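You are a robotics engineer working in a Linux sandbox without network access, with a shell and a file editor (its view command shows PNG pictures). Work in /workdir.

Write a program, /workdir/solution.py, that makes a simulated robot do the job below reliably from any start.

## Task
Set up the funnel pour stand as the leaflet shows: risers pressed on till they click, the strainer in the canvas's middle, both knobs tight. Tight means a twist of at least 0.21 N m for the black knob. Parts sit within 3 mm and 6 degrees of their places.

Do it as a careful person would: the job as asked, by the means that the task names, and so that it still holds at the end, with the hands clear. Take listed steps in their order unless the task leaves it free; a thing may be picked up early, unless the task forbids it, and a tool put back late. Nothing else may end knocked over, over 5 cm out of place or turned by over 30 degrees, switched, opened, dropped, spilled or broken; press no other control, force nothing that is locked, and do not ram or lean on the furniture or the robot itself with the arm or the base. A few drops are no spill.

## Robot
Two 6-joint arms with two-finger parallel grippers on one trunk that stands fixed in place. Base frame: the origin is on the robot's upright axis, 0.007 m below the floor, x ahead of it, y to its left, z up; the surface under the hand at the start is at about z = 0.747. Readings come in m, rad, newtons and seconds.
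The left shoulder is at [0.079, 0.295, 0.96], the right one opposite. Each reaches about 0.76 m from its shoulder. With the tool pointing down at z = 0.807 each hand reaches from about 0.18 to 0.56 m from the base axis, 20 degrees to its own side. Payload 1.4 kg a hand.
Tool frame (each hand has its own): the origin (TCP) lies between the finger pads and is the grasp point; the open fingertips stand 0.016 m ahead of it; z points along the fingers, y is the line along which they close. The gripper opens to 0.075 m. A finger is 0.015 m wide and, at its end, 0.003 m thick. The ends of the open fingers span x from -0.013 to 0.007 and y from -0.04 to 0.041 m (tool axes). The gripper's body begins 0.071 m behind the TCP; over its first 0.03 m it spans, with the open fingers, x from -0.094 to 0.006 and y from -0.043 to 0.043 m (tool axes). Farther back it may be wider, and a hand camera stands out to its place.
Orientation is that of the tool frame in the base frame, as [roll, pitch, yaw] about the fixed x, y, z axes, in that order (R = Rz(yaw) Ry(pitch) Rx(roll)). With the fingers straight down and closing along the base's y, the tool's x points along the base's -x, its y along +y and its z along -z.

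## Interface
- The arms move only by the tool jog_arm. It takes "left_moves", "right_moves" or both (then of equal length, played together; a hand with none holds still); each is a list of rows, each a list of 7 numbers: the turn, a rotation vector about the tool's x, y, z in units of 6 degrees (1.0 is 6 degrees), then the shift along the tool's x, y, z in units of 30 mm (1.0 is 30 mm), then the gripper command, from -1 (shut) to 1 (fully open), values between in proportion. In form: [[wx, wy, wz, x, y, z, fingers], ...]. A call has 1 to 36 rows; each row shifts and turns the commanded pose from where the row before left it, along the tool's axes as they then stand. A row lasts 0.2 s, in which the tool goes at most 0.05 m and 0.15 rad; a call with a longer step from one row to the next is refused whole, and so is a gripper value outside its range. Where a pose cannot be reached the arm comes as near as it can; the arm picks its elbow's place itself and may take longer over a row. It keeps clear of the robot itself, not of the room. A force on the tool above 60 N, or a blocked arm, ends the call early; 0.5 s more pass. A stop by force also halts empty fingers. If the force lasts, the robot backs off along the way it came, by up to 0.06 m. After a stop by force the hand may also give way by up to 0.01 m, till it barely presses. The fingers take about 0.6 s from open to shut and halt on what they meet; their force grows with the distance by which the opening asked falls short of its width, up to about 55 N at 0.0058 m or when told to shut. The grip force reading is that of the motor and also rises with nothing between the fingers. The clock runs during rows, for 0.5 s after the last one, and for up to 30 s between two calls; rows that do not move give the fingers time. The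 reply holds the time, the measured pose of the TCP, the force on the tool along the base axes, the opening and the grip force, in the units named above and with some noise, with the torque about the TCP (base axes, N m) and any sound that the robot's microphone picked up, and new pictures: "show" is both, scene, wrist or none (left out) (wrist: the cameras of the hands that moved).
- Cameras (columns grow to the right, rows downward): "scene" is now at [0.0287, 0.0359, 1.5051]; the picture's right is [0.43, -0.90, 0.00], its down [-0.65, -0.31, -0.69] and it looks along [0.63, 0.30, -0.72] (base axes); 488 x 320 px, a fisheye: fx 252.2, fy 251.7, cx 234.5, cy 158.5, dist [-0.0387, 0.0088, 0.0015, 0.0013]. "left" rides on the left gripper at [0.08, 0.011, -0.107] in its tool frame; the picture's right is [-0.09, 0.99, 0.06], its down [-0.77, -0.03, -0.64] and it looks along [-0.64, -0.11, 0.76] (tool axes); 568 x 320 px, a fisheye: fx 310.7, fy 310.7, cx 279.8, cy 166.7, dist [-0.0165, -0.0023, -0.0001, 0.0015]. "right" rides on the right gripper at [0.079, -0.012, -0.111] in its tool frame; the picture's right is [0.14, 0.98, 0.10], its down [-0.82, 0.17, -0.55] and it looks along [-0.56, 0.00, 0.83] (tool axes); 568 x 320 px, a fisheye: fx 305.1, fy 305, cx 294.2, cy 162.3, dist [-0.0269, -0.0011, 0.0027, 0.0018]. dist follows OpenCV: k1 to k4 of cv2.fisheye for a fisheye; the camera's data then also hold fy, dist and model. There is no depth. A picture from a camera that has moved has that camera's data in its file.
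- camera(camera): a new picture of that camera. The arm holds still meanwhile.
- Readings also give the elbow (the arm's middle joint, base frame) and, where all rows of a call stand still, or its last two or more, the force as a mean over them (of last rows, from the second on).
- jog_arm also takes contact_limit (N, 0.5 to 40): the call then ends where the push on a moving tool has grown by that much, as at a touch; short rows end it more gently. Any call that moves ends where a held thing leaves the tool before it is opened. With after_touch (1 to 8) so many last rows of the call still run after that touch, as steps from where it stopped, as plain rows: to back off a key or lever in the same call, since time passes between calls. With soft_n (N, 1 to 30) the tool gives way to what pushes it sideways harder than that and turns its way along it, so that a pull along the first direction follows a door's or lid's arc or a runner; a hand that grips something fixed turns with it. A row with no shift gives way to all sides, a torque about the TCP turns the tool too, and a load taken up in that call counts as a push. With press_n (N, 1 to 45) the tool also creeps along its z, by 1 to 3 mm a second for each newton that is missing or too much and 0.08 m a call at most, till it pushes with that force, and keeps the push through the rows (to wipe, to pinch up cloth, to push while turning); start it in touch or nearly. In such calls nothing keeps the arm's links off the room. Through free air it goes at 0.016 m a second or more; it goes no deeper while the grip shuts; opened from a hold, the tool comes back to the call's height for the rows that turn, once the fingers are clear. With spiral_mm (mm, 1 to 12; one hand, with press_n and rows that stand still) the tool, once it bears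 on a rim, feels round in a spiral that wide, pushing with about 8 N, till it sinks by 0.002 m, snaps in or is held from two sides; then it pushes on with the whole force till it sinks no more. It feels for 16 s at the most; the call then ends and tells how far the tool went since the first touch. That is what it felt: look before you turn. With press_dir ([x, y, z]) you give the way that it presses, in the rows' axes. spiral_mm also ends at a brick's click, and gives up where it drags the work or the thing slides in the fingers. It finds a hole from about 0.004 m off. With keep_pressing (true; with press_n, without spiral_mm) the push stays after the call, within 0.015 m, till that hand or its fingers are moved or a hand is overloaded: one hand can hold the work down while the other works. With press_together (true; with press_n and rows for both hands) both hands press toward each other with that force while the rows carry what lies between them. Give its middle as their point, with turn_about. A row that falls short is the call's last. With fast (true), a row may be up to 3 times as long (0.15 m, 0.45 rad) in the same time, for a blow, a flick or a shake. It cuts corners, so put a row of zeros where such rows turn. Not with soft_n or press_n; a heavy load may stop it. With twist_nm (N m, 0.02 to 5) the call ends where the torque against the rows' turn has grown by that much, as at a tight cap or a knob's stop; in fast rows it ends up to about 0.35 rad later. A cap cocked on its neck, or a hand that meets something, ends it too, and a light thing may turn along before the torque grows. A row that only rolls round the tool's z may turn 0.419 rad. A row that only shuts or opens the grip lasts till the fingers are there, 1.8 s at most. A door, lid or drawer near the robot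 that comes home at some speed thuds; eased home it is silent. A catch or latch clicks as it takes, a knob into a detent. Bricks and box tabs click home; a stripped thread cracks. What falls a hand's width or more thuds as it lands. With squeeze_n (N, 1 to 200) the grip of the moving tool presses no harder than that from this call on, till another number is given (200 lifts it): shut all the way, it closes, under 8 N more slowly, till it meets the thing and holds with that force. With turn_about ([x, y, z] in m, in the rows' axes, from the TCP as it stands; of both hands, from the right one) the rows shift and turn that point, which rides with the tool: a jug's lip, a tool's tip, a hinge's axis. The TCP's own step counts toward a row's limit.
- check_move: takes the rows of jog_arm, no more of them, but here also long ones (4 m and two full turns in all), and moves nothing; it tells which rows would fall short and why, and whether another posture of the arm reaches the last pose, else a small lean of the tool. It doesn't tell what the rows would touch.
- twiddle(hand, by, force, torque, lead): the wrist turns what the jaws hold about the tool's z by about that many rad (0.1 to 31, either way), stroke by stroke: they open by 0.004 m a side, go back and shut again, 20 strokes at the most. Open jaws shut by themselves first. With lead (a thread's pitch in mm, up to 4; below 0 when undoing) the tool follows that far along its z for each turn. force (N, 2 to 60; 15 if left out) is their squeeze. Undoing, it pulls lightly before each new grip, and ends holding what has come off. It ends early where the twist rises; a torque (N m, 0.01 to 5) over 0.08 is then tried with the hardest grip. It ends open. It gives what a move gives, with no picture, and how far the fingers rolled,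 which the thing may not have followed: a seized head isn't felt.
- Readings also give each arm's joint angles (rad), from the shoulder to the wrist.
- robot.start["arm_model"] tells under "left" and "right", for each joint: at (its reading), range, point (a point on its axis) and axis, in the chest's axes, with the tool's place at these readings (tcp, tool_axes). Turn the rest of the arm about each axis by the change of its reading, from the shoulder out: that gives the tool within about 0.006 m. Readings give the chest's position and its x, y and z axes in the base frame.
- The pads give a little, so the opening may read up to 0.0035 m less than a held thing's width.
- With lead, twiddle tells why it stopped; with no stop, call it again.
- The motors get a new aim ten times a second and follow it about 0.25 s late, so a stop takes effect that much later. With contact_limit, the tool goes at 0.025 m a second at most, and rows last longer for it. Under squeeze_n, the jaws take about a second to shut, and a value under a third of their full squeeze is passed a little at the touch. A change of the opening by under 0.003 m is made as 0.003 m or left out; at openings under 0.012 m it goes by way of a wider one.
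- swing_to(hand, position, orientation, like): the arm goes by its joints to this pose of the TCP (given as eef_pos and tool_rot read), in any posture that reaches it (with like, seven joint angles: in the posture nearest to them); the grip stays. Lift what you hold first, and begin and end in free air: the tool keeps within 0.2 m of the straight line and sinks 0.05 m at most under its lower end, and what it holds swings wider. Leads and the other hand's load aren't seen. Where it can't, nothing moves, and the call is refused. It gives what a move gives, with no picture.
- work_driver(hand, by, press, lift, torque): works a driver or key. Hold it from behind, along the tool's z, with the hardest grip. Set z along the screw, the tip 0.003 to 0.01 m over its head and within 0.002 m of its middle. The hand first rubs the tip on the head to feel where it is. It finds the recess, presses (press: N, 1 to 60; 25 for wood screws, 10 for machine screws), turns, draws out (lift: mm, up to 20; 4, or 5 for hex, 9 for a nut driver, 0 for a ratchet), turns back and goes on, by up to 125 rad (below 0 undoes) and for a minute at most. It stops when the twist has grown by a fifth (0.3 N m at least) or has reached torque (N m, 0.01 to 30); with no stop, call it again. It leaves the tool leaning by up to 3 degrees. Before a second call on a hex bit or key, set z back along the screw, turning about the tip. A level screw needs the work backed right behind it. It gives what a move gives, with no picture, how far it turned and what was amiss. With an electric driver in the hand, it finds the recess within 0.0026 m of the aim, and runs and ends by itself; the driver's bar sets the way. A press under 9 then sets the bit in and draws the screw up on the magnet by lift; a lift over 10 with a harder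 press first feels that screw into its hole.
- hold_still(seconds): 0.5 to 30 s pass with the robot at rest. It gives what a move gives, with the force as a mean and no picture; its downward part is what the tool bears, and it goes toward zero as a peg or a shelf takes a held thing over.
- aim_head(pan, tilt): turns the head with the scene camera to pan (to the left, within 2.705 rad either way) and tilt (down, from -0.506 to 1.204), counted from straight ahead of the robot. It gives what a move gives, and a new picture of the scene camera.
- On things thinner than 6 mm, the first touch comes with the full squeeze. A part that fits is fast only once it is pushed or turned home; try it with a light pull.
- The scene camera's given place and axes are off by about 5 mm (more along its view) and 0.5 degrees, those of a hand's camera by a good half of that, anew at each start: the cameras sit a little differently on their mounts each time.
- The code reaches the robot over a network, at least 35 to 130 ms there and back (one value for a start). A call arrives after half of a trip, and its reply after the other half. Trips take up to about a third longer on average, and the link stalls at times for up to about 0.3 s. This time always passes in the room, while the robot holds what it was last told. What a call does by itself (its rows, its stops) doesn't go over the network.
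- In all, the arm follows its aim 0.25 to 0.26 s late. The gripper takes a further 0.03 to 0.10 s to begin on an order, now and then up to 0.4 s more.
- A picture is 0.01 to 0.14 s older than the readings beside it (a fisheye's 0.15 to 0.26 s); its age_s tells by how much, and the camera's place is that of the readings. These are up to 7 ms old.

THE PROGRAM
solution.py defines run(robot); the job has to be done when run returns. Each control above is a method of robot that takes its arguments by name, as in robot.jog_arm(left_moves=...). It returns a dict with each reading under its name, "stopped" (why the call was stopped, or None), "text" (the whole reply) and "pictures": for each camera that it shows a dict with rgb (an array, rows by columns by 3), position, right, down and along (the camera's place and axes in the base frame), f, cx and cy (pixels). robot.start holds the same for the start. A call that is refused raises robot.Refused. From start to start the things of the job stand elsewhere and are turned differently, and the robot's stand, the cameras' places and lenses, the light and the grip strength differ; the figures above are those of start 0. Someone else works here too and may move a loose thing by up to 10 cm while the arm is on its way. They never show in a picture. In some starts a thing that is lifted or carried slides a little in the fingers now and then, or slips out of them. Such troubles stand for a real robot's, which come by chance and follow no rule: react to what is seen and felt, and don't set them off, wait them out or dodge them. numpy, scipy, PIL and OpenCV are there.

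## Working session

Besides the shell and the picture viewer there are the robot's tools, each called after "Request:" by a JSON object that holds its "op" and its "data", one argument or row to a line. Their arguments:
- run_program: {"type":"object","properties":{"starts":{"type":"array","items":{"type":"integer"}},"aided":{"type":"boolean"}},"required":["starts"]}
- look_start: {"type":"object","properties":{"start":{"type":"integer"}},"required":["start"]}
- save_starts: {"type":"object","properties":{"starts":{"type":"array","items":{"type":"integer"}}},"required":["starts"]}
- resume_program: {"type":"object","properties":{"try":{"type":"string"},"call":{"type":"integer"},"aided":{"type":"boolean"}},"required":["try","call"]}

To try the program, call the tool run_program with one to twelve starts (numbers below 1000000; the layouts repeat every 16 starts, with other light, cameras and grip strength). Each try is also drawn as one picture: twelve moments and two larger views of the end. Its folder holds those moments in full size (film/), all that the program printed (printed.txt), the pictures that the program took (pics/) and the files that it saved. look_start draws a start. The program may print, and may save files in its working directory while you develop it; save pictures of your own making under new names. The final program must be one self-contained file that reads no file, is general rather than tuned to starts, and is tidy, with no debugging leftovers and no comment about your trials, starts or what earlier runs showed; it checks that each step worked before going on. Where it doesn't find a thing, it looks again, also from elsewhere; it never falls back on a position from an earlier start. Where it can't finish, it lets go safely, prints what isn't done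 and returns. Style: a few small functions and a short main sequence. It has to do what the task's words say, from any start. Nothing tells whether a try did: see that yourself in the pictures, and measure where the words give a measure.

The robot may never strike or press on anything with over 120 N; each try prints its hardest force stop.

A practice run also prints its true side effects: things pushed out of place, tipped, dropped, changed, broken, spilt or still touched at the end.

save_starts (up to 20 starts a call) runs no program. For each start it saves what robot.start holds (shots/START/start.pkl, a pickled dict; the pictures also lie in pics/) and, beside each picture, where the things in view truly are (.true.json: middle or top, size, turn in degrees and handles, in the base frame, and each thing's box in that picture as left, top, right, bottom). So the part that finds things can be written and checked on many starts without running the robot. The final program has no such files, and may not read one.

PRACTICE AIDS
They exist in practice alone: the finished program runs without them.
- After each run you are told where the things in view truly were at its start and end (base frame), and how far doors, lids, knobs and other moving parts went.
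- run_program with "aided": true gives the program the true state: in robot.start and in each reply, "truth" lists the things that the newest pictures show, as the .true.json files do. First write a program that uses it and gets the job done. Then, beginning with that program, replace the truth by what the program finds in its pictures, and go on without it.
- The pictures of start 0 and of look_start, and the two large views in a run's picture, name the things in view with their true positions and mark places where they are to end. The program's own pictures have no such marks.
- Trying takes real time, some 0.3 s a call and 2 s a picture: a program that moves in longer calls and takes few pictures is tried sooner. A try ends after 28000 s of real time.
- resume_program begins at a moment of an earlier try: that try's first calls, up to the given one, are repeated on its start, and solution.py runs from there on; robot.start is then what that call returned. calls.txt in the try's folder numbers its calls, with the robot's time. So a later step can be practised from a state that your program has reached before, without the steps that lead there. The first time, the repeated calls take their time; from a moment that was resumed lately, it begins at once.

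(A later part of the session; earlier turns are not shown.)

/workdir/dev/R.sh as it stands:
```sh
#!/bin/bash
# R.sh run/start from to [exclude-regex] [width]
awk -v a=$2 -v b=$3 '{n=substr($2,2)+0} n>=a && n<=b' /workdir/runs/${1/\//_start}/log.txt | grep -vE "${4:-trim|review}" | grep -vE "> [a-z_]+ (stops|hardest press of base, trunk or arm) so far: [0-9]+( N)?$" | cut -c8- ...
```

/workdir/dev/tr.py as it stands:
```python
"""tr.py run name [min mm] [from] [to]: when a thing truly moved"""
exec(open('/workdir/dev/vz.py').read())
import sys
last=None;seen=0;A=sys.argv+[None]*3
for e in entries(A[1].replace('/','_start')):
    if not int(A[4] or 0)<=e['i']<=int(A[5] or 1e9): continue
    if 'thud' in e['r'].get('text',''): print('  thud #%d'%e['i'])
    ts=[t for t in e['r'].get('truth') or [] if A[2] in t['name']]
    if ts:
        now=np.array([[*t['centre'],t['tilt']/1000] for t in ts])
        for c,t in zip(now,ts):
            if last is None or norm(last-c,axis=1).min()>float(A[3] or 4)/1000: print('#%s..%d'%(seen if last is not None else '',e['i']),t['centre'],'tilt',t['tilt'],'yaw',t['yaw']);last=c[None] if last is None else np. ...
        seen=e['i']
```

```bash
cd /workdir && cat src/e_bench.py; python3 dev/tr.py 075/138 "knob" 5 | tail -30
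```

```text
# ---------------------------------------------------------------- the bench

FOUND, SURE = 0.32, 0.45  # the lowest scores that count as a sighting, and as a sure one
FLOORS = {PAN: PAN_FLOOR * MM, CANVAS: 17 * MM}


class Thing:
    def __init__(self, name, kind, colour):
        self.name, self.kind, self.colour = name, kind, colour
        self.pose = self.origin = None
        self.seen = self.placed = self.perched = self.badly_held = False
        self.wound, self.twists = 0.0, []

    @property
    def centre(self):
        return apply(self.pose, self.kind.shape.centre)


class Bench:
    """The table, what is on it and the two arms that work there."""

    def __init__(self, robot):
        self.robot, self.table, self.top, self.head_error = robot, 0.74, None, np.eye(4)
        self.things = [Thing(*entry) for entry in KIT]
        self.pan, = self.named("drip pan")
        self.setbacks, self.clicked, self.latest, self.loose_knob, self.doubts = 0, False, None, None, []
        self.arms = [Arm(robot, name, self) for name in ("right", "left")]

    @property
    def holder(self):
        return next((arm for arm in self.arms if arm.held), None)

    @property
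    def placed(self):
        return [thing for thing in self.things if thing.placed]

    def stand(self, *shells):
        """The pan's fittings and all that is placed on them, as one shape."""
        return joined([(thing.kind.detail, inv(self.pan.pose) @ thing.pose) for thing in self.placed], shells)

    def named(self, name):
        return [thing for thing in self.things if thing.name == name]

    def obstacles(self, *ignored):
        return [(TRUNK, UPRIGHT)] + [(t.kind.body, t.pose) for t in self.things if t not in ignored and t.pose is not None]

    def wobbly(self, *ignored):
        """The funnels that stand on their spouts."""
        return [(shape, pose) for shape, pose in self.obstacles(*ignored, *self.placed) if shape is FUNNEL.body and pose[2, 2] > 0.9]

    def cover(self, *ignored):
        return self.obstacles(*ignored, *self.named("support"))

    def move(self, thing, pose):
        """Notes a thing's new pose; the pan and what is placed on it go together."""
        if thing.placed:
            step = pose @ inv(thing.pose)
            for other in self.things:
                other.pose = step @ other.pose if other.placed else other.pose
        thing.pose = pose

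    def level(self, point):
        """The height of what lies under a point: the table, the pan's floor or the canvas on its risers."""
        floors = [t.pose[2, 3] + FLOORS[t.kind] for t in self.things if t.placed and t.kind in FLOORS
                  and (abs(apply(inv(t.pose), point)[:2]) < t.kind.shape.half[:2]).all()]
        return max(floors, default=self.table)

    def exposure(self, points):
        """A cost for carrying a part to points high over the table, or outside the part of it that is known."""
        sides = ConvexHull(self.top).equations
        outside = (points[:, :2] @ sides[:, :2].T + sides[:, 2] - 0.02).max(axis=1, initial=0)
        return 3 * outside + 0.5 * np.maximum(points[:, 2] - self.table - 0.2, 0)

    def search(self, view, thing, middle, span):
        view.others = self.cover(thing)
        level = self.table if max(span) > 0.15 else self.level(middle)
        score, pose = search(view, thing, np.r_[middle[:2], level], span)
        if pose is not None:
            pose = stud_first(view, thing, pose)
            pose[2, 3] += max(level - thing.kind.shape.bottom(pose), 0)
        return score, pose

    def use(self, arm):
        """Gets every other arm out of the way; the one that came last goes first."""
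        for other in sorted(self.arms, key=lambda other: other is not self.latest):
            if other is not arm and not other.away:
                other.travel(other.parked)
        return arm

    def look_down(self, y):
        """The head's picture of the table around a line straight ahead, y to the left."""
        view = View(self.robot.aim_head(pan=1.8 * y, tilt=1.0)["pictures"]["scene"])
        view.pose, view.blockers = self.head_error @ view.pose, [(TRUNK, shift(-0.012 * X)), *self.arms[0].body, *self.arms[1].body]
        return view

    def look_at(self, point, far, choice=0):
        """A hand's picture of a point; each choice looks from another side."""
        options = [(cost + 2 * arm.away, arm, q)
                   for arm in self.arms for q, cost in zip(*arm.outlooks(point, far, (0.4, 0.55, 0.1)[choice]))]
        if not options:
            raise Trouble("no hand can look there")
        for _ in range(choice + 1):
            _, arm, q = min(options, key=lambda option: option[0])
            options = [option for option in options if option[1] is not arm or norm(option[2] - q) > 1.0] or options
        arm.opening = arm.opening if arm.held else OPEN
        self.use(arm).travel(q)
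        return arm.look()


def survey(bench, things):
    """Finds things with the head's camera."""
    bench.use(None)
    views = {y: bench.look_down(y) for y in (0.25, -0.25)}
    for thing in things:
        x, depth = (0.78, 0.15) if thing.kind is LEAFLET else (0.49, 0.32)
        found = [(*bench.search(view, thing, (x, y), (depth, 0.32)), view) for y, view in views.items()]
        score, pose, view = max(found, key=lambda entry: entry[0])
        if thing is bench.pan:
            stripe = np.linspace((-0.05, -0.093, 0.018), (0.05, -0.093, 0.018), 9)
            pose = max(pose, pose @ spin(Z, np.pi), key=lambda p: tint(view.sample(view.rgb, view.project(apply(p, stripe))))[:, 0].mean())
        bench.move(thing, pose)
        log("survey", thing.name, score, thing.centre, thing.pose[:3, 2])
    return views


def survey_stand(bench):
    """Looks with the head whether the stand has been moved, and if so, where to."""
    bench.use(None)
    last, shape = shift(*bench.pan.pose[:2, 3], bench.table) @ heading(bench.pan.pose), bench.stand(PAN_RIM)
    view = bench.look_down(last[1, 3])
    view.others = bench.cover(*bench.placed)
    guesses = [pose for _, pose in sweep(view, shape, last @ spin(Z, np.arange(-45, 46, 3) * DEG), (0.12, 0.12), lambda points: 1 + 0 * points[..., 0])]
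    pose, score = best_of(track(view, shape, guess, RESTING, 6) for guess in (last, *guesses))
    moved = score > FOUND and norm(gap(last, pose) * [1, 1, 0, 0, 0, 0.15]) > 0.012
    log("stand", score, track(view, shape, last, RESTING, 6)[1], gap(last, pose) * 1000, moved)
    bench.move(bench.pan, shift(*pose[:2, 3], bench.table) @ heading(pose) if moved else last)
    return moved


def review(bench, view, thing):
    """Brings the poses of a thing's loose neighbours up to date."""
    for other in bench.things:
        if other.pose is not None and not other.placed and other is not thing and other.kind is not TRESTLE:
            if other.kind.body.distance(apply(inv(other.pose), thing.centre[None]))[0] < 0.1 + thing.kind.shape.radius / 2:
                if other.kind is LEAFLET:
                    view.others = bench.cover(other)
                    pose, score = track(view, LEAFLET.shape, other.pose, RESTING[:5] + [0.02], 20, (0.015, 0.015, 0, 0, 0, 0))
                elif view.shows(other.centre[None]).all():
                    score, pose = bench.search(view, other, other.centre, [0.06 if other.kind is FUNNEL else 0.025] * 2)
                else:
                    continue
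                log("  review", other.name, score, pose is not None and (apply(pose, other.kind.shape.centre) - other.centre) * 1000)
                if score > FOUND + 0.05:
                    other.pose, other.seen = pose, True


def hunt(bench, thing):
    """Looks the table over with the hands' cameras, and takes what is most like the thing."""
    last = bench.pan.centre if thing.pose is None else thing.centre
    spots = [np.array([x, bench.pan.centre[1] + y, bench.table]) for x in (0.34, 0.62) for y in (-0.42, -0.22, 0, 0.28)]
    best = 0.0
    for spot in sorted(spots, key=lambda spot: norm(spot - last)):
        score, pose = bench.search(bench.look_at(spot, 0.32), thing, spot, (0.17, 0.17))
        log("hunt", thing.name, spot, score, pose is not None and pose[:3, 3])
        if score > best:
            best, thing.pose = max((best, thing.pose), (score - 0.05 * (norm(pose[:3, 3] - last) > 0.15), pose), key=lambda found: found[0])
        if best > SURE:
            break


def locate(bench, thing, rounds=3, sure=SURE):
    """Finds a loose thing from close by; where it is gone, looks for it all over. Tells whether it is found."""
    for attempt in range(rounds):
        if attempt or thing.pose is None:
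            hunt(bench, thing)
        for choice in range(3):
            before = thing.centre
            view = bench.look_at(before, 0.23 + 0.4 * thing.kind.shape.radius, choice)
            review(bench, view, thing)
            score, pose = bench.search(view, thing, before, (0.025, 0.025))
            if score < SURE:
                score, pose = max((score, pose), bench.search(view, thing, before, (0.12, 0.12)), key=lambda found: found[0])
            log("locate", thing.name, score, pose is not None and ((apply(pose, thing.kind.shape.centre) - before) * 1000, pose[:3, 2]))
            confirmed = choice and score > FOUND - 0.04 and norm(apply(pose, thing.kind.shape.centre) - before) < 6 * MM
            if score > FOUND or confirmed:
                thing.pose = pose
                if norm(thing.centre - before) < 0.035 and (score > sure - 0.03 * choice or attempt or confirmed and thing.kind is FUNNEL):
                    return True
            elif choice:
                break
    thing.pose = None
    return False


def sight_pan(bench, view):
    guess, slack = bench.pan.pose, [0.02] * 3 + [0.1] * 3
    rough = best_of(fit([view], PAN.shape, move @ guess, slack, widths=(8, 5, 2.5, 1.3)) for move in slide(view, PAN.shape, guess, 44, 3))
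    return fit([view], PAN_DETAIL, rough[0], slack, widths=(3, 2, 1.3))


def calibrate(bench):
    """Finds each arm's joint errors, its camera's seat and the pan's pose from pictures of the pan."""
    first, sightings = bench.pan.pose, []
    spread = np.r_[0.008, 0.008, 0.008, 0.01, np.tile([0.015, 0.015, 0.012, 0.05, 0.03, 0.06, 0.007, 0.007, 0.007], 2)]

    def misfit(x):
        values = x * spread
        bench.pan.pose = nudged(first, np.r_[values[:3], 0, 0, values[3]])
        bench.arms[0].error, bench.arms[1].error = values[4:13], values[13:]
        return np.concatenate([x] + [weight @ gap(arm.frames(q)[2] @ arm.mount @ seen, bench.pan.pose) for arm, q, seen, weight in sightings])

    x = np.zeros(len(spread))
    for arm in bench.arms:
        choices, cost = bench.use(arm).outlooks(bench.pan.centre, 0.29)
        apart, views = np.full(len(choices), 2.0), []
        while len(views) < 8 and sum(s[0] is arm for s in sightings) < 5:
            goal = choices[np.argmax(apart - 0.3 * cost)]
            apart = np.minimum(apart, norm(choices - goal, axis=1))
            arm.travel(goal)
            view = arm.look()
            pose, score, info = sight_pan(bench, view)
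            if score > 0.45:
                noise = 4 * inv(info + np.eye(6)) + np.diag([0.8 * MM] * 3 + [0.3 * DEG] * 3) ** 2
                sightings.append((arm, arm.q, inv(view.pose) @ pose, np.linalg.cholesky(inv(noise)).T))
            log("sight", arm.name, score, gap(pose, bench.pan.pose) * 1000)
            view.pose, view.blockers = arm.given_mount, []
            views.append(view)
            seat = fit(views, finger_outline(OPEN), np.eye(4), [0.003] * 3 + [0.004] * 3, widths=(12, 8, 5, 2.5, 1.3))[0]
            arm.mount = inv(seat) @ arm.given_mount
            x = least_squares(misfit, x).x
            misfit(x)
            bench.table = bench.pan.pose[2, 3]
        if sum(s[0] is arm for s in sightings) < 3:
            return False
    log("calibrated", x, misfit(x)[len(x):].std(), bench.pan.pose[:3, 3])
    return True


def take_stock(bench):
    """Finds everything, and ties arms and cameras to the pan, which has to lie still meanwhile."""
    for _ in range(4):
        for thing in bench.things:
            thing.pose = None
        survey(bench, bench.things)
        seen = bench.pan.pose
        if calibrate(bench):
            known = bench.pan.pose
            survey(bench, [bench.pan])
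            if norm(gap(seen, bench.pan.pose)[:2]) < 0.012:
                break
    else:
        raise Trouble("the hands' cameras don't find the drip pan")
    bench.head_error = shift(gap(seen, known)[:3])
    for thing in bench.things:
        thing.pose = bench.head_error @ thing.pose
        thing.pose[2, 3] = bench.table + min(thing.kind.rests, key=lambda rest: abs(rest[2, 2] - thing.pose[2, 2]))[2, 3]
    bench.pan.pose, bench.pan.seen, bench.pan.placed = known, True, True
    for thing in bench.things:
        if not thing.seen and thing.kind.grips is not None:
            locate(bench, thing, 2)
    for name, kind in ("canvas", REST), ("bridge", TRESTLE):
        part, = bench.named(name)
        if part.pose is None:
            raise Trouble("the %s isn't to be found" % name)
        bench.things.append(Thing("support", kind, WOOD))
        bench.things[-1].pose = part.pose @ inv(part.kind.rests[0])
    sides = ConvexHull([t.centre[:2] for t in bench.things if t.pose is not None]).equations
    spots = np.mgrid[0.2:0.7:0.02, -0.6:0.6:0.02, 1:2].reshape(3, -1).T
    spots = spots[(spots @ sides.T).max(axis=1) < 0] * [1, 1, bench.table]
    bench.top = spots[BRIDGE.shape.distance(apply(inv(part.pose), spots)) > 0.045, :2]
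#1466..1467 [0.583, -0.078, 0.904] tilt 1 yaw 104.0
#1550..1551 [0.774, -0.248, 0.755] tilt 5 yaw 175.0
#1551..1552 [0.773, -0.248, 0.756] tilt 13 yaw 176.0
#1553..1554 [0.737, -0.239, 0.754] tilt 0 yaw 176.0
#1581..1582 [0.74, -0.236, 0.756] tilt 8 yaw -169.0
#1582..1583 [0.733, -0.235, 0.782] tilt 8 yaw -169.0
#1583..1584 [0.735, -0.235, 0.787] tilt 8 yaw -169.0
#1585..1586 [0.733, -0.235, 0.824] tilt 8 yaw -169.0
#1586..1587 [0.168, -0.532, 0.98] tilt 46 yaw 89.0
#1590..1591 [0.736, -0.233, 0.792] tilt 7 yaw -168.0
#1593..1594 [0.741, -0.236, 0.768] tilt 8 yaw -168.0
#1594..1595 [0.736, -0.238, 0.763] tilt 7 yaw -168.0
#1597..1598 [0.745, -0.239, 0.765] tilt 9 yaw -168.0
#1599..1600 [0.747, -0.24, 0.754] tilt 0 yaw -166.0
#1616..1617 [0.746, -0.24, 0.756] tilt 19 yaw -164.0
#1620..1621 [0.742, -0.239, 0.756] tilt 15 yaw -164.0
#1629..1630 [0.696, -0.237, 0.756] tilt 25 yaw -162.0
#1630..1631 [0.69, -0.237, 0.754] tilt 0 yaw -164.0
#1653..1654 [0.69, -0.237, 0.792] tilt 0 yaw -164.0
#1655..1656 [0.388, 0.062, 0.793] tilt 1 yaw -158.0
#1658..1659 [0.395, 0.058, 0.766] tilt 1 yaw -158.0
#1660..1661 [0.397, 0.055, 0.759] tilt 2 yaw -159.0
#1661..1662 [0.396, 0.054, 0.754] tilt 2 yaw -159.0
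#1666..1667 [0.399, 0.064, 0.754] tilt 2 yaw -157.0
#1667..1668 [0.376, 0.064, 0.782] tilt 2 yaw -157.0
#1668..1669 [0.404, 0.081, 0.844] tilt 52 yaw 155.0
#1671..1672 [0.355, 0.064, 0.839] tilt 38 yaw -136.0
#1674..1675 [0.332, -0.008, 0.915] tilt 68 yaw -133.0
#1677..1678 [0.561, 0.07, 0.913] tilt 55 yaw 155.0
#1678..1679 [0.592, 0.108, 0.809] tilt 180 yaw 59.0
```

```bash
cd /workdir && ls runs/075/138 | head; awk -F'[ :]' '$1+0>=1650 && $1+0<=1680' runs/075/138/calls.txt | cut -c1-260; sed -n 1,3p runs/075/138/calls.txt | cut -c1-200; cat dev/pics.py
```

```text
"""pics.py run/start cols scale call...: the program's pictures by call number"""
import sys,glob,cv2,numpy as np,json
d='/workdir/runs/'+sys.argv[1].replace('/','_start')
calls=[int(l.split()[0]) for l in open(d+'/calls.txt') if l.split()[-1] in('camera','aim_head')]
P=sorted(glob.glob(d+'/pics/*.png'),key=lambda f:int(f.split('/')[-1].split('_')[0]))[3:]
assert len(P)==len(calls),(len(P),len(calls))
M=dict(zip(calls,P))
if __name__=='__main__':
    cols,sc=int(sys.argv[2]),float(sys.argv[3]);ims=[]
    for c in map(int,sys.argv[4:]):
        im=cv2.imread(M[c]);im=im if 'scene' in M[c] else im[::-1,::-1]
        im=cv2.resize(cv2.copyMakeBorder(im,0,0,0,568-im.shape[1],0),None,fx=sc,fy=sc,interpolation=cv2.INTER_AREA)
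        cv2.putText(im,'%d %s'%(c,M[c].split('_')[-1][:-4]),(3,14),0,.5,(0,255,0),1);ims.append(im)
        j=json.load(open(M[c][:-3]+'json'));print(c,j['position'],j['along'])
    ims+=[ims[0]*0]*(-len(ims)%cols)
    cv2.imwrite('/tmp/m.png',np.vstack([np.hstack(ims[i:i+cols]) for i in range(0,len(ims),cols)]))ls: cannot access 'runs/075/138': No such file or directory
awk: fatal: cannot open file `runs/075/138/calls.txt' for reading: No such file or directory
sed: can't read runs/075/138/calls.txt: No such file or directory
```

```bash
cd /workdir && cat src/d_arm.py
```

```text
# ---------------------------------------------------------------- the arms

OPEN = 0.075
FRICTION = np.array([6.5, 6, 7, 9, 11, 11]) / 1000  # rad by which a joint's command leads before it moves
LOAD_FRICTION, DROOP = np.array([(0, 46, 32, 60, 60, 0), (0, 10, 27, 0, 0, 0)]) / 1000  # the same, per metre of gravity's lever
PLAY = np.array([3.5, 2.1, 0.6, 1.4, 2.5, 1.5]) / 1000  # rad by which a motor leads its link
STIFFNESS = np.array([80, 80, 80, 10, 10, 10])  # N m per rad of lead
FINENESS = np.array([10, 10, 10, 1, 1, 1])  # of the tool's readings, against those of the joints
NEAR = np.array([0.8 * MM, 0.8 * MM, 2.2 * MM, 0.025, 0.025, 0.012])  # how far off the tool counts as there
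BERTH, HEADROOM = 0.035, 0.1  # where it can, the hand keeps so far from what tips easily, and so high over the table
STRETCHED = 0.56  # with its elbow any straighter, the arm can't make fine moves
LONGEST_LEAD = 0.228  # by which the commanded pose may lie off the tool
# The hand is lifted by the shoulder, by the elbow, or by both while it swings off to its own side.
RAISES = np.array([(0, -0.1, 0, 0.1, 0, 0), (0, 0, -0.12, 0.12, 0, 0), (-0.09, -0.04, -0.03, 0.07, 0, 0)])
OUTLOOKS = np.array([spin(Z, yaw * DEG) @ spin(X, lean * DEG) @ spin(Y, tilt * DEG) @ DOWN
                     for yaw in range(0, 360, 15) for tilt in range(-30, 46, 15) for lean in range(-60, 61, 20)])


class Failure(Exception):
    """The job can't be finished."""


class Trouble(Failure):
    """A step didn't work; the part's job starts over from a fresh look."""


class Arm:
    """One arm. Joint angles q are as its motors read them; tool poses are where the tool truly is."""

    def __init__(self, robot, name, bench):
        self.robot, self.name, self.bench = robot, name, bench
        self.side = 1 if name == "right" else -1
        self.error, self.q, self.held, self.hold = np.zeros(9), np.zeros(6), None, None
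        self.note(robot.start)
        self.aim, self.opening, self.view = self.motors, OPEN, View(robot.start["pictures"][name])
        self.parked = joint_angles(self.side, shift(0.16, -0.54 * self.side, 1.0) @ spin(Z, -1.1 * self.side) @ DOWN)
        self.mount = self.given_mount = inv(self.reading) @ self.view.pose

    def note(self, reply):
        self.reply, self.width = reply, reply[self.name + "_gripper_width"]
        self.bench.clicked |= "snap" in reply["text"]
        roll, pitch, yaw = reply[self.name + "_tool_rot"]
        self.reading = shift(reply[self.name + "_eef_pos"]) @ spin(Z, yaw) @ spin(Y, pitch) @ spin(X, roll)
        coarse = np.delete(reply[self.name + "_joint angles"], 2)
        slope = self.levers(coarse, (0, 0, 0)) * FINENESS
        self.motors = coarse + np.linalg.solve(slope @ slope.T + np.eye(6), slope @ (gap(links(self.side, coarse)[2], self.reading) * FINENESS))
        self.q = self.q.clip(self.motors - PLAY, self.motors + PLAY)
        if self.held:
            self.held.pose = self.tool @ self.hold

    def frames(self, q):
        return [shift(self.error[6:]) @ link for link in links(self.side, q + self.error[:6])]

    def joints(self, tool):
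        return joint_angles(self.side, shift(-self.error[6:]) @ tool) - self.error[:6]

    @property
    def tool(self):
        return self.frames(self.q)[2]

    @property
    def body(self):
        return hand_blockers(self.tool, self.width) + list(zip(LINKS, self.frames(self.q)))

    @property
    def other(self):
        return self.bench.arms[self.side > 0]

    @property
    def away(self):
        return abs(self.q - self.parked).max() < 0.2

    def levers(self, q, point=(-0.044, 0, -0.12)):
        """How a point in the tool's frame (by default the hand's middle) shifts and turns with each joint."""
        *moved, still = links(self.side, q + 1e-5 * np.eye(7, 6))[2] @ shift(point)
        return np.array([gap(still, pose) for pose in moved]) / 1e-5

    def drag(self, q):
        """The leads that the joints need against friction and against gravity."""
        lever = self.levers(q)[:, 2]
        load = self.held.kind.weight * self.levers(q, apply(self.hold, self.held.kind.shape.centre))[:, 2] if self.held else 0
        return FRICTION + LOAD_FRICTION * abs(lever), DROOP * lever + load / STIFFNESS

    def balls(self, q, opening, load=np.zeros((0, 4))):
        """The centres and radii of the balls that fill the arm at joint angles q."""
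        forearm, wrist, tool, upper_arm = self.frames(q)
        half = np.multiply.outer(opening, shift(Y / 2) - np.eye(4))
        groups = ((tool, HAND_BALLS), (tool + tool @ half, FINGER_BALLS), (tool - tool @ half, FINGER_BALLS * [1, -1, 1, 1]),
                  (wrist, WRIST_BALLS), (forearm, FOREARM_BALLS), (upper_arm, UPPER_ARM_BALLS), (tool, load))
        return np.concatenate([apply(pose, balls[:, :3]) for pose, balls in groups], axis=1), np.concatenate([balls[:, 3] for _, balls in groups])

    def effort(self, tools, opening, ignore=None, headroom=-BERTH):
        """A cost for each tool pose; infinite where it is out of reach or in something's way."""
        bench, q = self.bench, self.joints(tools)
        cost = strain(q)
        fine = np.isfinite(cost)
        if fine.any():
            balls = self.balls(q[fine], np.broadcast_to(opening, cost.shape)[fine])
            tight = np.maximum(1 - clearance(balls, bench.obstacles(ignore), 0.02, bench.table) / np.minimum(2 * MM + 1.2 * balls[1], 0.02), 0)
            cost[fine] += np.where(tight.max(axis=1) < 0.96, 4 * tight.max(axis=1) ** 3 + 0.5 * (tight ** 2).sum(axis=1), np.inf)
            cost[fine] += 10 * (1 - clearance(balls, bench.wobbly(ignore), BERTH, bench.table + headroom).min(axis=1) / BERTH) ** 2
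        return cost

    def jog(self, aims, openings=None, **options):
        """Sends the commanded pose through these joint angles, one row each."""
        poses, openings = links(self.side, np.array([self.aim, *aims]))[2], openings or [self.opening] * len(aims)
        rows = [np.r_[rotvec(step) / (6 * DEG), step[:3, 3] / 0.03, 2 * opening / OPEN - 1].round(9).tolist()
                for step, opening in zip(inv(poses[:-1]) @ poses[1:], openings)]
        self.aim, self.opening = aims[-1], openings[-1]
        for first in range(0, len(rows), 36):
            self.note(self.robot.jog_arm(**{self.name + "_moves": rows[first:first + 36]}, show="none", **options))
            if self.reply["stopped"]:
                why, self.aim = self.reply["stopped"], self.motors
                self.relax()
                raise Trouble(why)
            if "out of reach" in self.reply["text"]:
                self.relax()
                break
        return self.reply

    def ramp(self, aim, opening, **options):
        """Brings the command to these joint angles, then sets the fingers."""
        aims = np.linspace(self.aim, aim, 2 + int(abs(aim - self.aim).max() / 0.03))[1:]
        self.jog([*aims, aim], [self.opening] * len(aims) + [opening], **options)

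    def relax(self):
        """Puts the commanded pose where the tool is."""
        with suppress(self.robot.Refused):
            aim, turned = self.motors, Rotation.from_matrix(self.reading[:3, :3]).as_euler("xyz")
            self.note(self.robot.swing_to(hand=self.name, position=self.reading[:3, 3].tolist(), orientation=turned.tolist(),
                                          like=np.insert(self.q, 2, 0).tolist()))
            self.aim = aim

    def follow(self, path, pace=0.035, **options):
        """Moves through joint angles, at pace metres a row, with each joint's command leading by its friction and load."""
        aims, here = [self.aim], self.q
        friction, sag = self.drag(here)
        lead = (self.aim - here - sag).clip(-friction - 0.035, friction + 0.035) / friction
        for goal in path:
            sense = np.sign(goal - here) * (abs(goal - here) > 0.0012)
            lead += sense * np.maximum(1 - sense * lead, 0) * np.where(sense * lead > 0.5, 0.4, 1)
            lead[2] *= 1 if sense[2] else 0.5
            for q in np.linspace(here, goal, 2 + int(abs(goal - here).max() / 0.05)):
                friction, sag = self.drag(q)
                aims.append(q + lead * friction + sag)
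            here = goal
        aims, self.q = np.array(aims), [self.q, *path][-2]
        poses = links(self.side, aims)[2]
        steps = np.array([gap(a, b) for a, b in zip(poses, poses[1:])])
        along = np.r_[0, np.cumsum(np.maximum(norm(steps[:, :3], axis=1) / pace, norm(steps[:, 3:], axis=1) / min(0.13, 10 * pace)) + 1e-9)]
        marks = along[-1] - np.r_[np.arange(1.0, along[-1])[::-1], 0.4, 0.1, 0, 0]
        return self.jog(np.column_stack([np.interp(marks, along, joint) for joint in aims.T]), **options)

    def move(self, tool, pace=0.02, **options):
        """Moves the tool in a straight line."""
        step = gap(self.tool, tool)
        parts = np.linspace(0, 1, 2 + int(norm(step[:3]) / 0.03 + norm(step[3:]) / 0.2))[1:]
        return self.follow([self.joints(nudged(self.tool, step * part)) for part in parts], pace, **options)

    def way_to(self, goal, shyness=0.1, target=None):
        """The cost and the stops of a way to joint angles that keeps clear of everything, and the load over the table; shyness is of the other arm."""
        bench, load, other = self.bench, np.zeros((0, 4)), self.other.body
        if self.held:
            points = self.held.kind.shape.points
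            load = np.insert(apply(self.hold, points[::1 + len(points) // 60]), 3, 2 * MM, axis=1)
        least, best = np.inf, None
        for (up, down), rise in itertools.product(sorted(itertools.product((0, 1, 2, 3, 5, 7), repeat=2), key=sum), RAISES):
            if 0.02 * (up + down) < least:
                vias = [(q + k * rise).clip(JOINT_LOW + 0.04, JOINT_HIGH - 0.04) for q, k in ((self.q, up), (goal, down)) if k]
                path = [self.q, *vias, goal]
                q = np.vstack([np.linspace(a, b, 2 + int(abs(b - a).max() / 0.03))[1:] for a, b in zip(path, path[1:])])
                balls = self.balls(q, max(self.width, self.opening), load)
                room, apart, berth, height = (clearance(balls, *among).min(axis=1)[:-1] for among in (
                    (bench.obstacles(self.held), 0.05), (other, 0.09), (bench.wobbly(self.held, target), 0.07), ([], HEADROOM, bench.table)))
                risk = np.exp(-np.min([room, apart, berth - BERTH / 2, height], axis=0) / 0.007)
                risk += bench.exposure(balls[0][:, -len(load):].mean(axis=1)[:-1]) if self.held else 0
                cost = 0.02 * (up + down) + (risk + shyness * (1 - apart / 0.09) ** 3 + 0.15 * (1 - height / HEADROOM)).sum()
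                if cost < least and len(room): ROOM[0] = (up, down, rise[:2], '%.3f %d/%d apart %.3f berth %.3f' % (room.min(), room.argmin(), len(room), apart.min(), berth.min()))
                least, best = min((least, best), (cost, path[1:]), key=lambda way: way[0])
        ROOM[1] = least
        return least, best

    def travel(self, goal, target=None):
        """Goes to joint angles, which may be close to a target thing; where the other arm bars the way, gives it a wider berth."""
        self.bench.latest = self
        for shyness in 0.1, 2, 30:
            self.follow(self.way_to(goal, shyness, target)[1])
            if ROOM[1] > 1.5: log("TIGHT", ROOM[1], ROOM[0])
            self.relax()
            if abs(self.q - goal).max() < 0.15:
                return

    def eased(self, tool, pivot):
        """The tool's pose, leant about a pivot just so far that the elbow isn't stretched."""
        leant = shift(pivot) @ spin(np.cross(self.outward(pivot), Z), np.linspace(0, 0.1, 51)) @ shift(-pivot) @ tool
        k = (self.joints(leant[:-1])[:, 2] < STRETCHED).sum()
        if k: log("    eased", k * 2)
        return leant[(self.joints(leant[:-1])[:, 2] < STRETCHED).sum()]

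    def trim(self, tool, near=NEAR):
        """A small move. The big joints go in jerks, so the wrist stands in for them where it can. Tells whether the tool was there already."""
        point = apply(self.hold, self.held.kind.foot) if self.held else 0.01 * Z
        tool = self.eased(tool, apply(tool, point)) if self.held else tool
        miss, slope = gap(self.tool @ shift(point), tool @ shift(point)) / near, self.levers(self.q, point) / near
        if abs(miss).max() < 1:
            return True
        for used in (0, 0, 0), (0, 1, 0), (0, 1, 1), (1, 0, 0), (1, 1, 0):
            weighted = slope * np.r_[used, 1, 1, 1][:, None] * [3, 3, 1, 1, 1, 1]
            step = np.linalg.lstsq(weighted.T, miss * [3, 3, 1, 1, 1, 1], rcond=1e-4)[0]
            if abs(miss - step @ slope).max() < 0.9 and abs(step).max() < 0.08:
                self.follow([self.q + step], 0.02)
                break
        else:
            used = (1, 1, 1)
            self.move(tool)
        log("    trim", used, miss * near * 1000, gap(self.tool @ shift(point), tool @ shift(point))[:3] * 1000, (self.aim - self.q - self.drag(self.q)[1]) / self.drag(self.q)[0])
        return False

    def settle(self, tool, near=NEAR):
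        return any(self.trim(tool, near) for _ in range(9))

    def touch(self, tool, below, up=Z):
        """Lowers the tool toward a pose, and so far below it, till it bears on something. Returns its height over the pose."""
        heights = [np.inf] * 8
        for _ in range(40):
            heights.append(self.tool[2, 3] - tool[2, 3])
            friction, sag = self.drag(self.q)
            load = (self.aim - self.q - sag - 1.7 * friction)[1]
            slow, stuck = np.subtract([heights[-4], heights[-9]], heights[-1]) < 1.5 * MM
            if heights[-1] < -below or stuck or load > (-0.002 if slow else 0.01):
                break
            self.trim(shift((heights[-1] - 4 * MM) * up) @ tool, NEAR * [1, 1, 0.5, 2, 2, 2])
        return heights[-1]

    def push(self, base, force=0.0):
        """Pushes the held part down, from joint angles base. Far out, the arm only finds the force by leaning outward too."""
        for slant in np.arange(0, 0.5, 0.02):
            aim = base + self.levers(base, self.hold[:3, 3])[:, :3] @ (slant * self.outward(self.reading[:3, 3]) - Z) * force / STIFFNESS
            if norm(gap(self.reading, links(self.side, aim)[2])[:3]) < LONGEST_LEAD:
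                break
        if force: log("  slant", slant)
        self.ramp(aim, self.opening)

    def outward(self, point):
        return unit((point - [0.06, -0.3 * self.side, 0]) * [1, 1, 0])

    def grip(self, opening, squeeze=200):
        """Sets the fingers. The joints' leads are taken off, lest the arm creep on meanwhile."""
        self.ramp(self.motors + self.drag(self.q)[1], min(opening, OPEN), squeeze_n=squeeze)

    def look(self, *hints):
        """A picture from the hand's camera; it also tells how a held part sits in the fingers. Hints are other holds to try."""
        view = View(self.robot.camera(camera=self.name)["pictures"][self.name])
        if self.held and self.held.kind is not CANVAS:
            kind, view.pose, view.blockers = self.held.kind, self.mount, hand_blockers(np.eye(4), self.width)
            hold, score = track(view, kind.detail, self.hold, kind.play, 20)
            if score < 0.5:
                spread = 0, 0, 0.007, 0, 2.5 * kind.play[4], 0
                slid, other = best_of(track(view, kind.detail, guess, kind.play, 20, spread) for guess in (self.hold, *hints))
                hold = slid if other > score + 0.1 else hold
            log("hold", score, gap(self.hold, hold) * 1000)
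            self.hold, self.held.pose = hold, self.tool @ hold
        view.pose, view.blockers = self.tool @ self.mount, hand_blockers(self.tool, self.width) + self.other.body
        return view

    def outlooks(self, point, far, slant=0.0, penalty=lambda sights: 0):
        """Joint angles from which the camera sees a point beyond the fingertips, with a cost for each, the best first."""
        sight = unit(0.03 * Z - self.mount[:3, 3])
        tools = np.concatenate([shift(point) @ OUTLOOKS @ shift(-self.mount[:3, 3] - k * far * sight) for k in (1, 1.3, 1.7)])
        q, sights = self.joints(tools), tools[:, :3, :3] @ sight
        cost = np.repeat([0, 0.8, 2], len(OUTLOOKS)) + 0.15 * abs(q - self.q).max(axis=1)
        cost += (2 + 16 * slant) * (np.arccos(-sights[:, 2]) - slant) ** 2 + penalty(sights)
        best = np.argsort(cost + strain(q))[:600]
        cost = cost[best] + self.effort(shift(-0.02 * Z) @ tools[best], OPEN, None, HEADROOM - BERTH - 0.02) / 2 + strain(q[best]) / 2
        order = np.argsort(cost)[:np.isfinite(cost).sum()]
        return q[best][order], cost[order]
```

```bash
cd /workdir && awk '$1+0>=1652 && $1+0<=1680' runs/075_start138/calls.txt | cut -c1-120; python3 dev/pics.py 075/138 3 0.8 1637 1640 1655 1658 1671 1674; grep -n "KNOB" src/c_models.py | cut -c1-250
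```

```text
1652 2957.4 s jog_arm
1653 2959.5 s jog_arm
1654 2961.5 s jog_arm
1655 2961.6 s camera
1656 2968.2 s jog_arm
1657 2969.0 s swing_to
1658 2969.1 s camera
1659 2971.1 s jog_arm
1660 2972.5 s jog_arm
1661 2973.9 s jog_arm
1662 2975.3 s jog_arm
1663 2976.7 s jog_arm
1664 2978.2 s jog_arm
1665 2979.6 s jog_arm
1666 2980.8 s jog_arm
1667 2982.2 s jog_arm
1668 2984.0 s jog_arm
1669 2988.4 s jog_arm
1670 2989.2 s swing_to
1671 2989.3 s camera
1672 2995.2 s jog_arm
1673 2996.1 s swing_to
1674 2996.2 s camera
1675 3000.6 s jog_arm
1676 3001.4 s swing_to
1677 3001.5 s camera
1678 3006.8 s jog_arm
1679 3007.7 s swing_to
1680 3007.7 s camera
1637 [0.5297, -0.2268, 0.8415] [0.9812, -0.0285, -0.1908]
1640 [0.5412, -0.2358, 0.8285] [0.9851, 0.0008, -0.1723]
1655 [0.5552, -0.235, 0.8457] [0.9835, 0.0111, -0.1807]
1658 [0.2512, 0.0551, 0.8481] [0.9753, 0.1175, -0.1871]
1671 [0.3454, 0.1063, 0.9879] [0.3222, -0.2992, -0.8982]
1674 [0.2865, 0.0149, 0.9632] [0.6062, 0.2836, -0.743]
126:KNOB = Kind(Shape([lathe((15.8, 5), (15.8, 16), sides=8), lathe((9, 0), (9, 5))], [hole(4.1, 16), hole(4.1, 0, -Z)]), 8,
147:KNOB.sways, BRIDGE.sways = spin(Z, [-0.4, -0.86]), [shift(BRIDGE.foot + 0.024 * Z) @ spin(Y, -0.1) @ shift(-BRIDGE.foot)]
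163:       ("white funnel", FUNNEL, PALE), *[("knob", KNOB, BLACK)] * 2]
```

View /tmp/m.png

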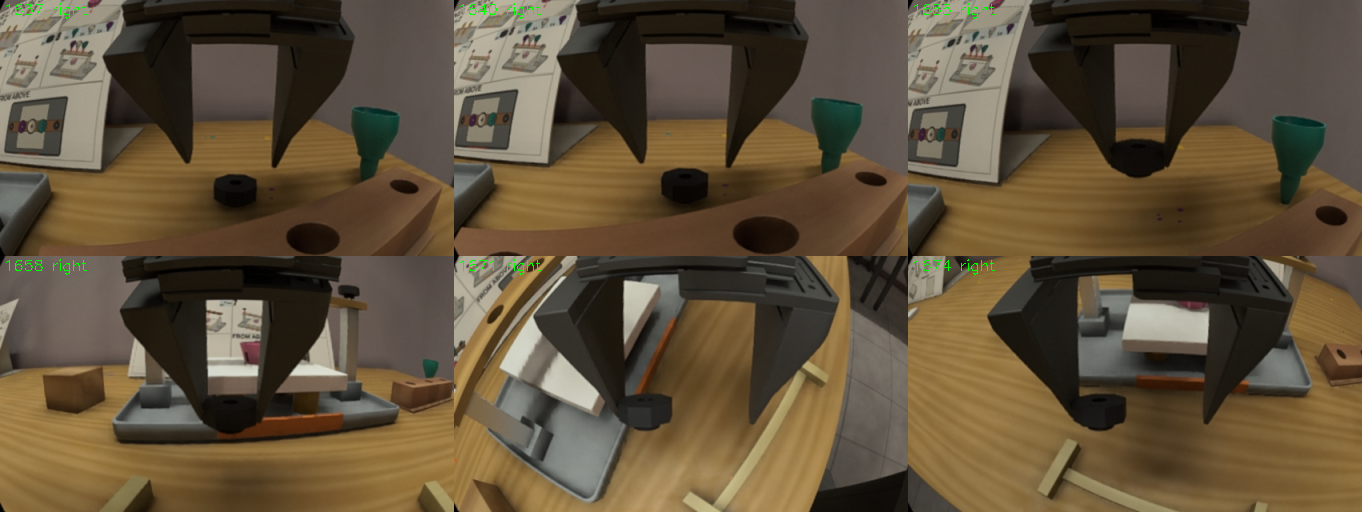

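```bash
cd /workdir && python3 dev/tr.py 075/153 "white funnel" 3 | head -30; bash dev/R.sh 075/153 150 215 | cut -c1-220; echo ....; bash dev/R.sh 075/153 310 362 | cut -c1-220
```

```text
#..1 [0.509, -0.437, 0.778] tilt 0 yaw 74.0
#191..192 [0.514, -0.437, 0.779] tilt 9 yaw 75.0
#195..196 [0.515, -0.425, 0.777] tilt 24 yaw 74.0
#196..197 [0.519, -0.463, 0.759] tilt 69 yaw 31.0
#344..345 [0.521, -0.46, 0.765] tilt 80 yaw 21.0
#345..346 [0.52, -0.456, 0.768] tilt 90 yaw 8.0
#349..350 [0.52, -0.446, 0.779] tilt 112 yaw -7.0
#350..351 [0.517, -0.449, 0.78] tilt 117 yaw -6.0
#351..352 [0.516, -0.452, 0.779] tilt 114 yaw -7.0
#352..353 [0.541, -0.531, 0.633] tilt 88 yaw 56.0
  thud #354
#353..354 [0.639, -0.982, 0.021] tilt 70 yaw -132.0
#354..355 [0.687, -0.926, 0.021] tilt 70 yaw 7.0
#355..356 [0.665, -0.901, 0.021] tilt 70 yaw -47.0
#150 locate knob 0.590 (([4.1, -5.7, 0. ]), ([-0., 0., 1.]))
#150 SNAP calibrated
#153 locate riser 0.589 (([-2.9, -0.7, 0. ]), ([-1. , -0.1, -0. ]))
#153 plan riser take [0. inf] put [17. 16.3] total 30.555 spot 49 arm 0 grip 29 0.018 [0.1 0. -1. ] [-0. 0.1 -1. ] [0.5 -0.3 0.8]
#156 refit riser 0.589 [0.3 1.7 -4.5 0.4 -5.6 10.6]
#159 refit riser 0.534 [0.8 -1.7 0.8 0.7 -8.2 -7.8]
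#168 table 0.623 -3.570
#171 at grasp [0.8 -0.1 1.3 1.8 -8.5 1.4]
#172 gripped 0.030 0.029
#174 hold 0.540 [0.8 0. 0.4 0.4 15.4 0.9]
#174 plan riser take [0. inf] put [17. 16.3] total 30.537 spot 49 arm 0 grip 29 0.000 [0.1 0. -1. ] [-0. 0.1 -1. ] [0.5 -0.3 0.8]
#177 hold 0.550 [-0.2 -0. 0.3 -0.4 -2.3 -3.1]
#191 locate riser 0.558 (([-2.2, -0.9, 4.4]), ([0., -1., -0.]))
#191 plan riser take [0. inf] put [17. 16.3] total 24.539 spot 73 arm 0 grip 11 0.473 [-0. 0.6 -0.8] [-0.2 0.8 -0.6] [0.4 -0. 0.8]
#195 refit riser 0.589 [-3.6 -0.4 -6.1 3. -0.2 -6.8]
#198 refit riser 0.612 [0.5 1.9 1. -2.2 0.5 -3.9]
#206 table 3.041 -2.040
#214 at grasp [-0.8 0.2 0.9 -2.6 -3.3 -3.4]
#215 gripped 0.030 0.029
....
#311 refit riser 0.553 [0.1 0.2 0.4 3.1 -3.3 -4.9]
#319 table 2.251 -1.690
#320 at grasp [0.6 0.2 -1.8 7.3 -14.8 8.2]
#321 gripped 0.030 0.029
#323 hold 0.527 [-0. -0. 1.1 0.5 -19.7 -3.8]
#323 plan riser take [0. inf] put [25.1 6.2] total 20.152 spot 36 arm 0 grip 31 0.000 [-0.1 -0.1 -1. ] [-0. -0.1 -1. ] [0.5 -0.3 0.8]
#326 hold 0.557 [0. 0.1 0.3 -0.1 18.7 1. ]
#341 locate riser 0.543 (([-5. , -3.2, 3.7]), ([0., -1., -0.]))
#341 plan riser take [0. inf] put [25.1 6.2] total 14.154 spot 86 arm 0 grip 11 0.473 [-0. 0.6 -0.8] [0. 0.8 -0.6] [0.4 -0. 0.8]
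#344 refit riser 0.580 [-4.8 3.7 -6. 1.2 -0. -3. ]
#347 refit riser 0.598 [-0.9 -2.2 -3.3 4. -0. -3.6]
#349 table 37.518 28.088
#354 > jog_arm heard: thud, thud
#355 at grasp [-0.6 -0.4 0.5 15.1 -21. 11.1]
#356 gripped 0.030 0.000
#356 SETBACK riser the fingers missed the riser
#362 stand 0.528 0.528 [-8.2 6.9 -1. 1.6 -0.2 -7.7] False
```

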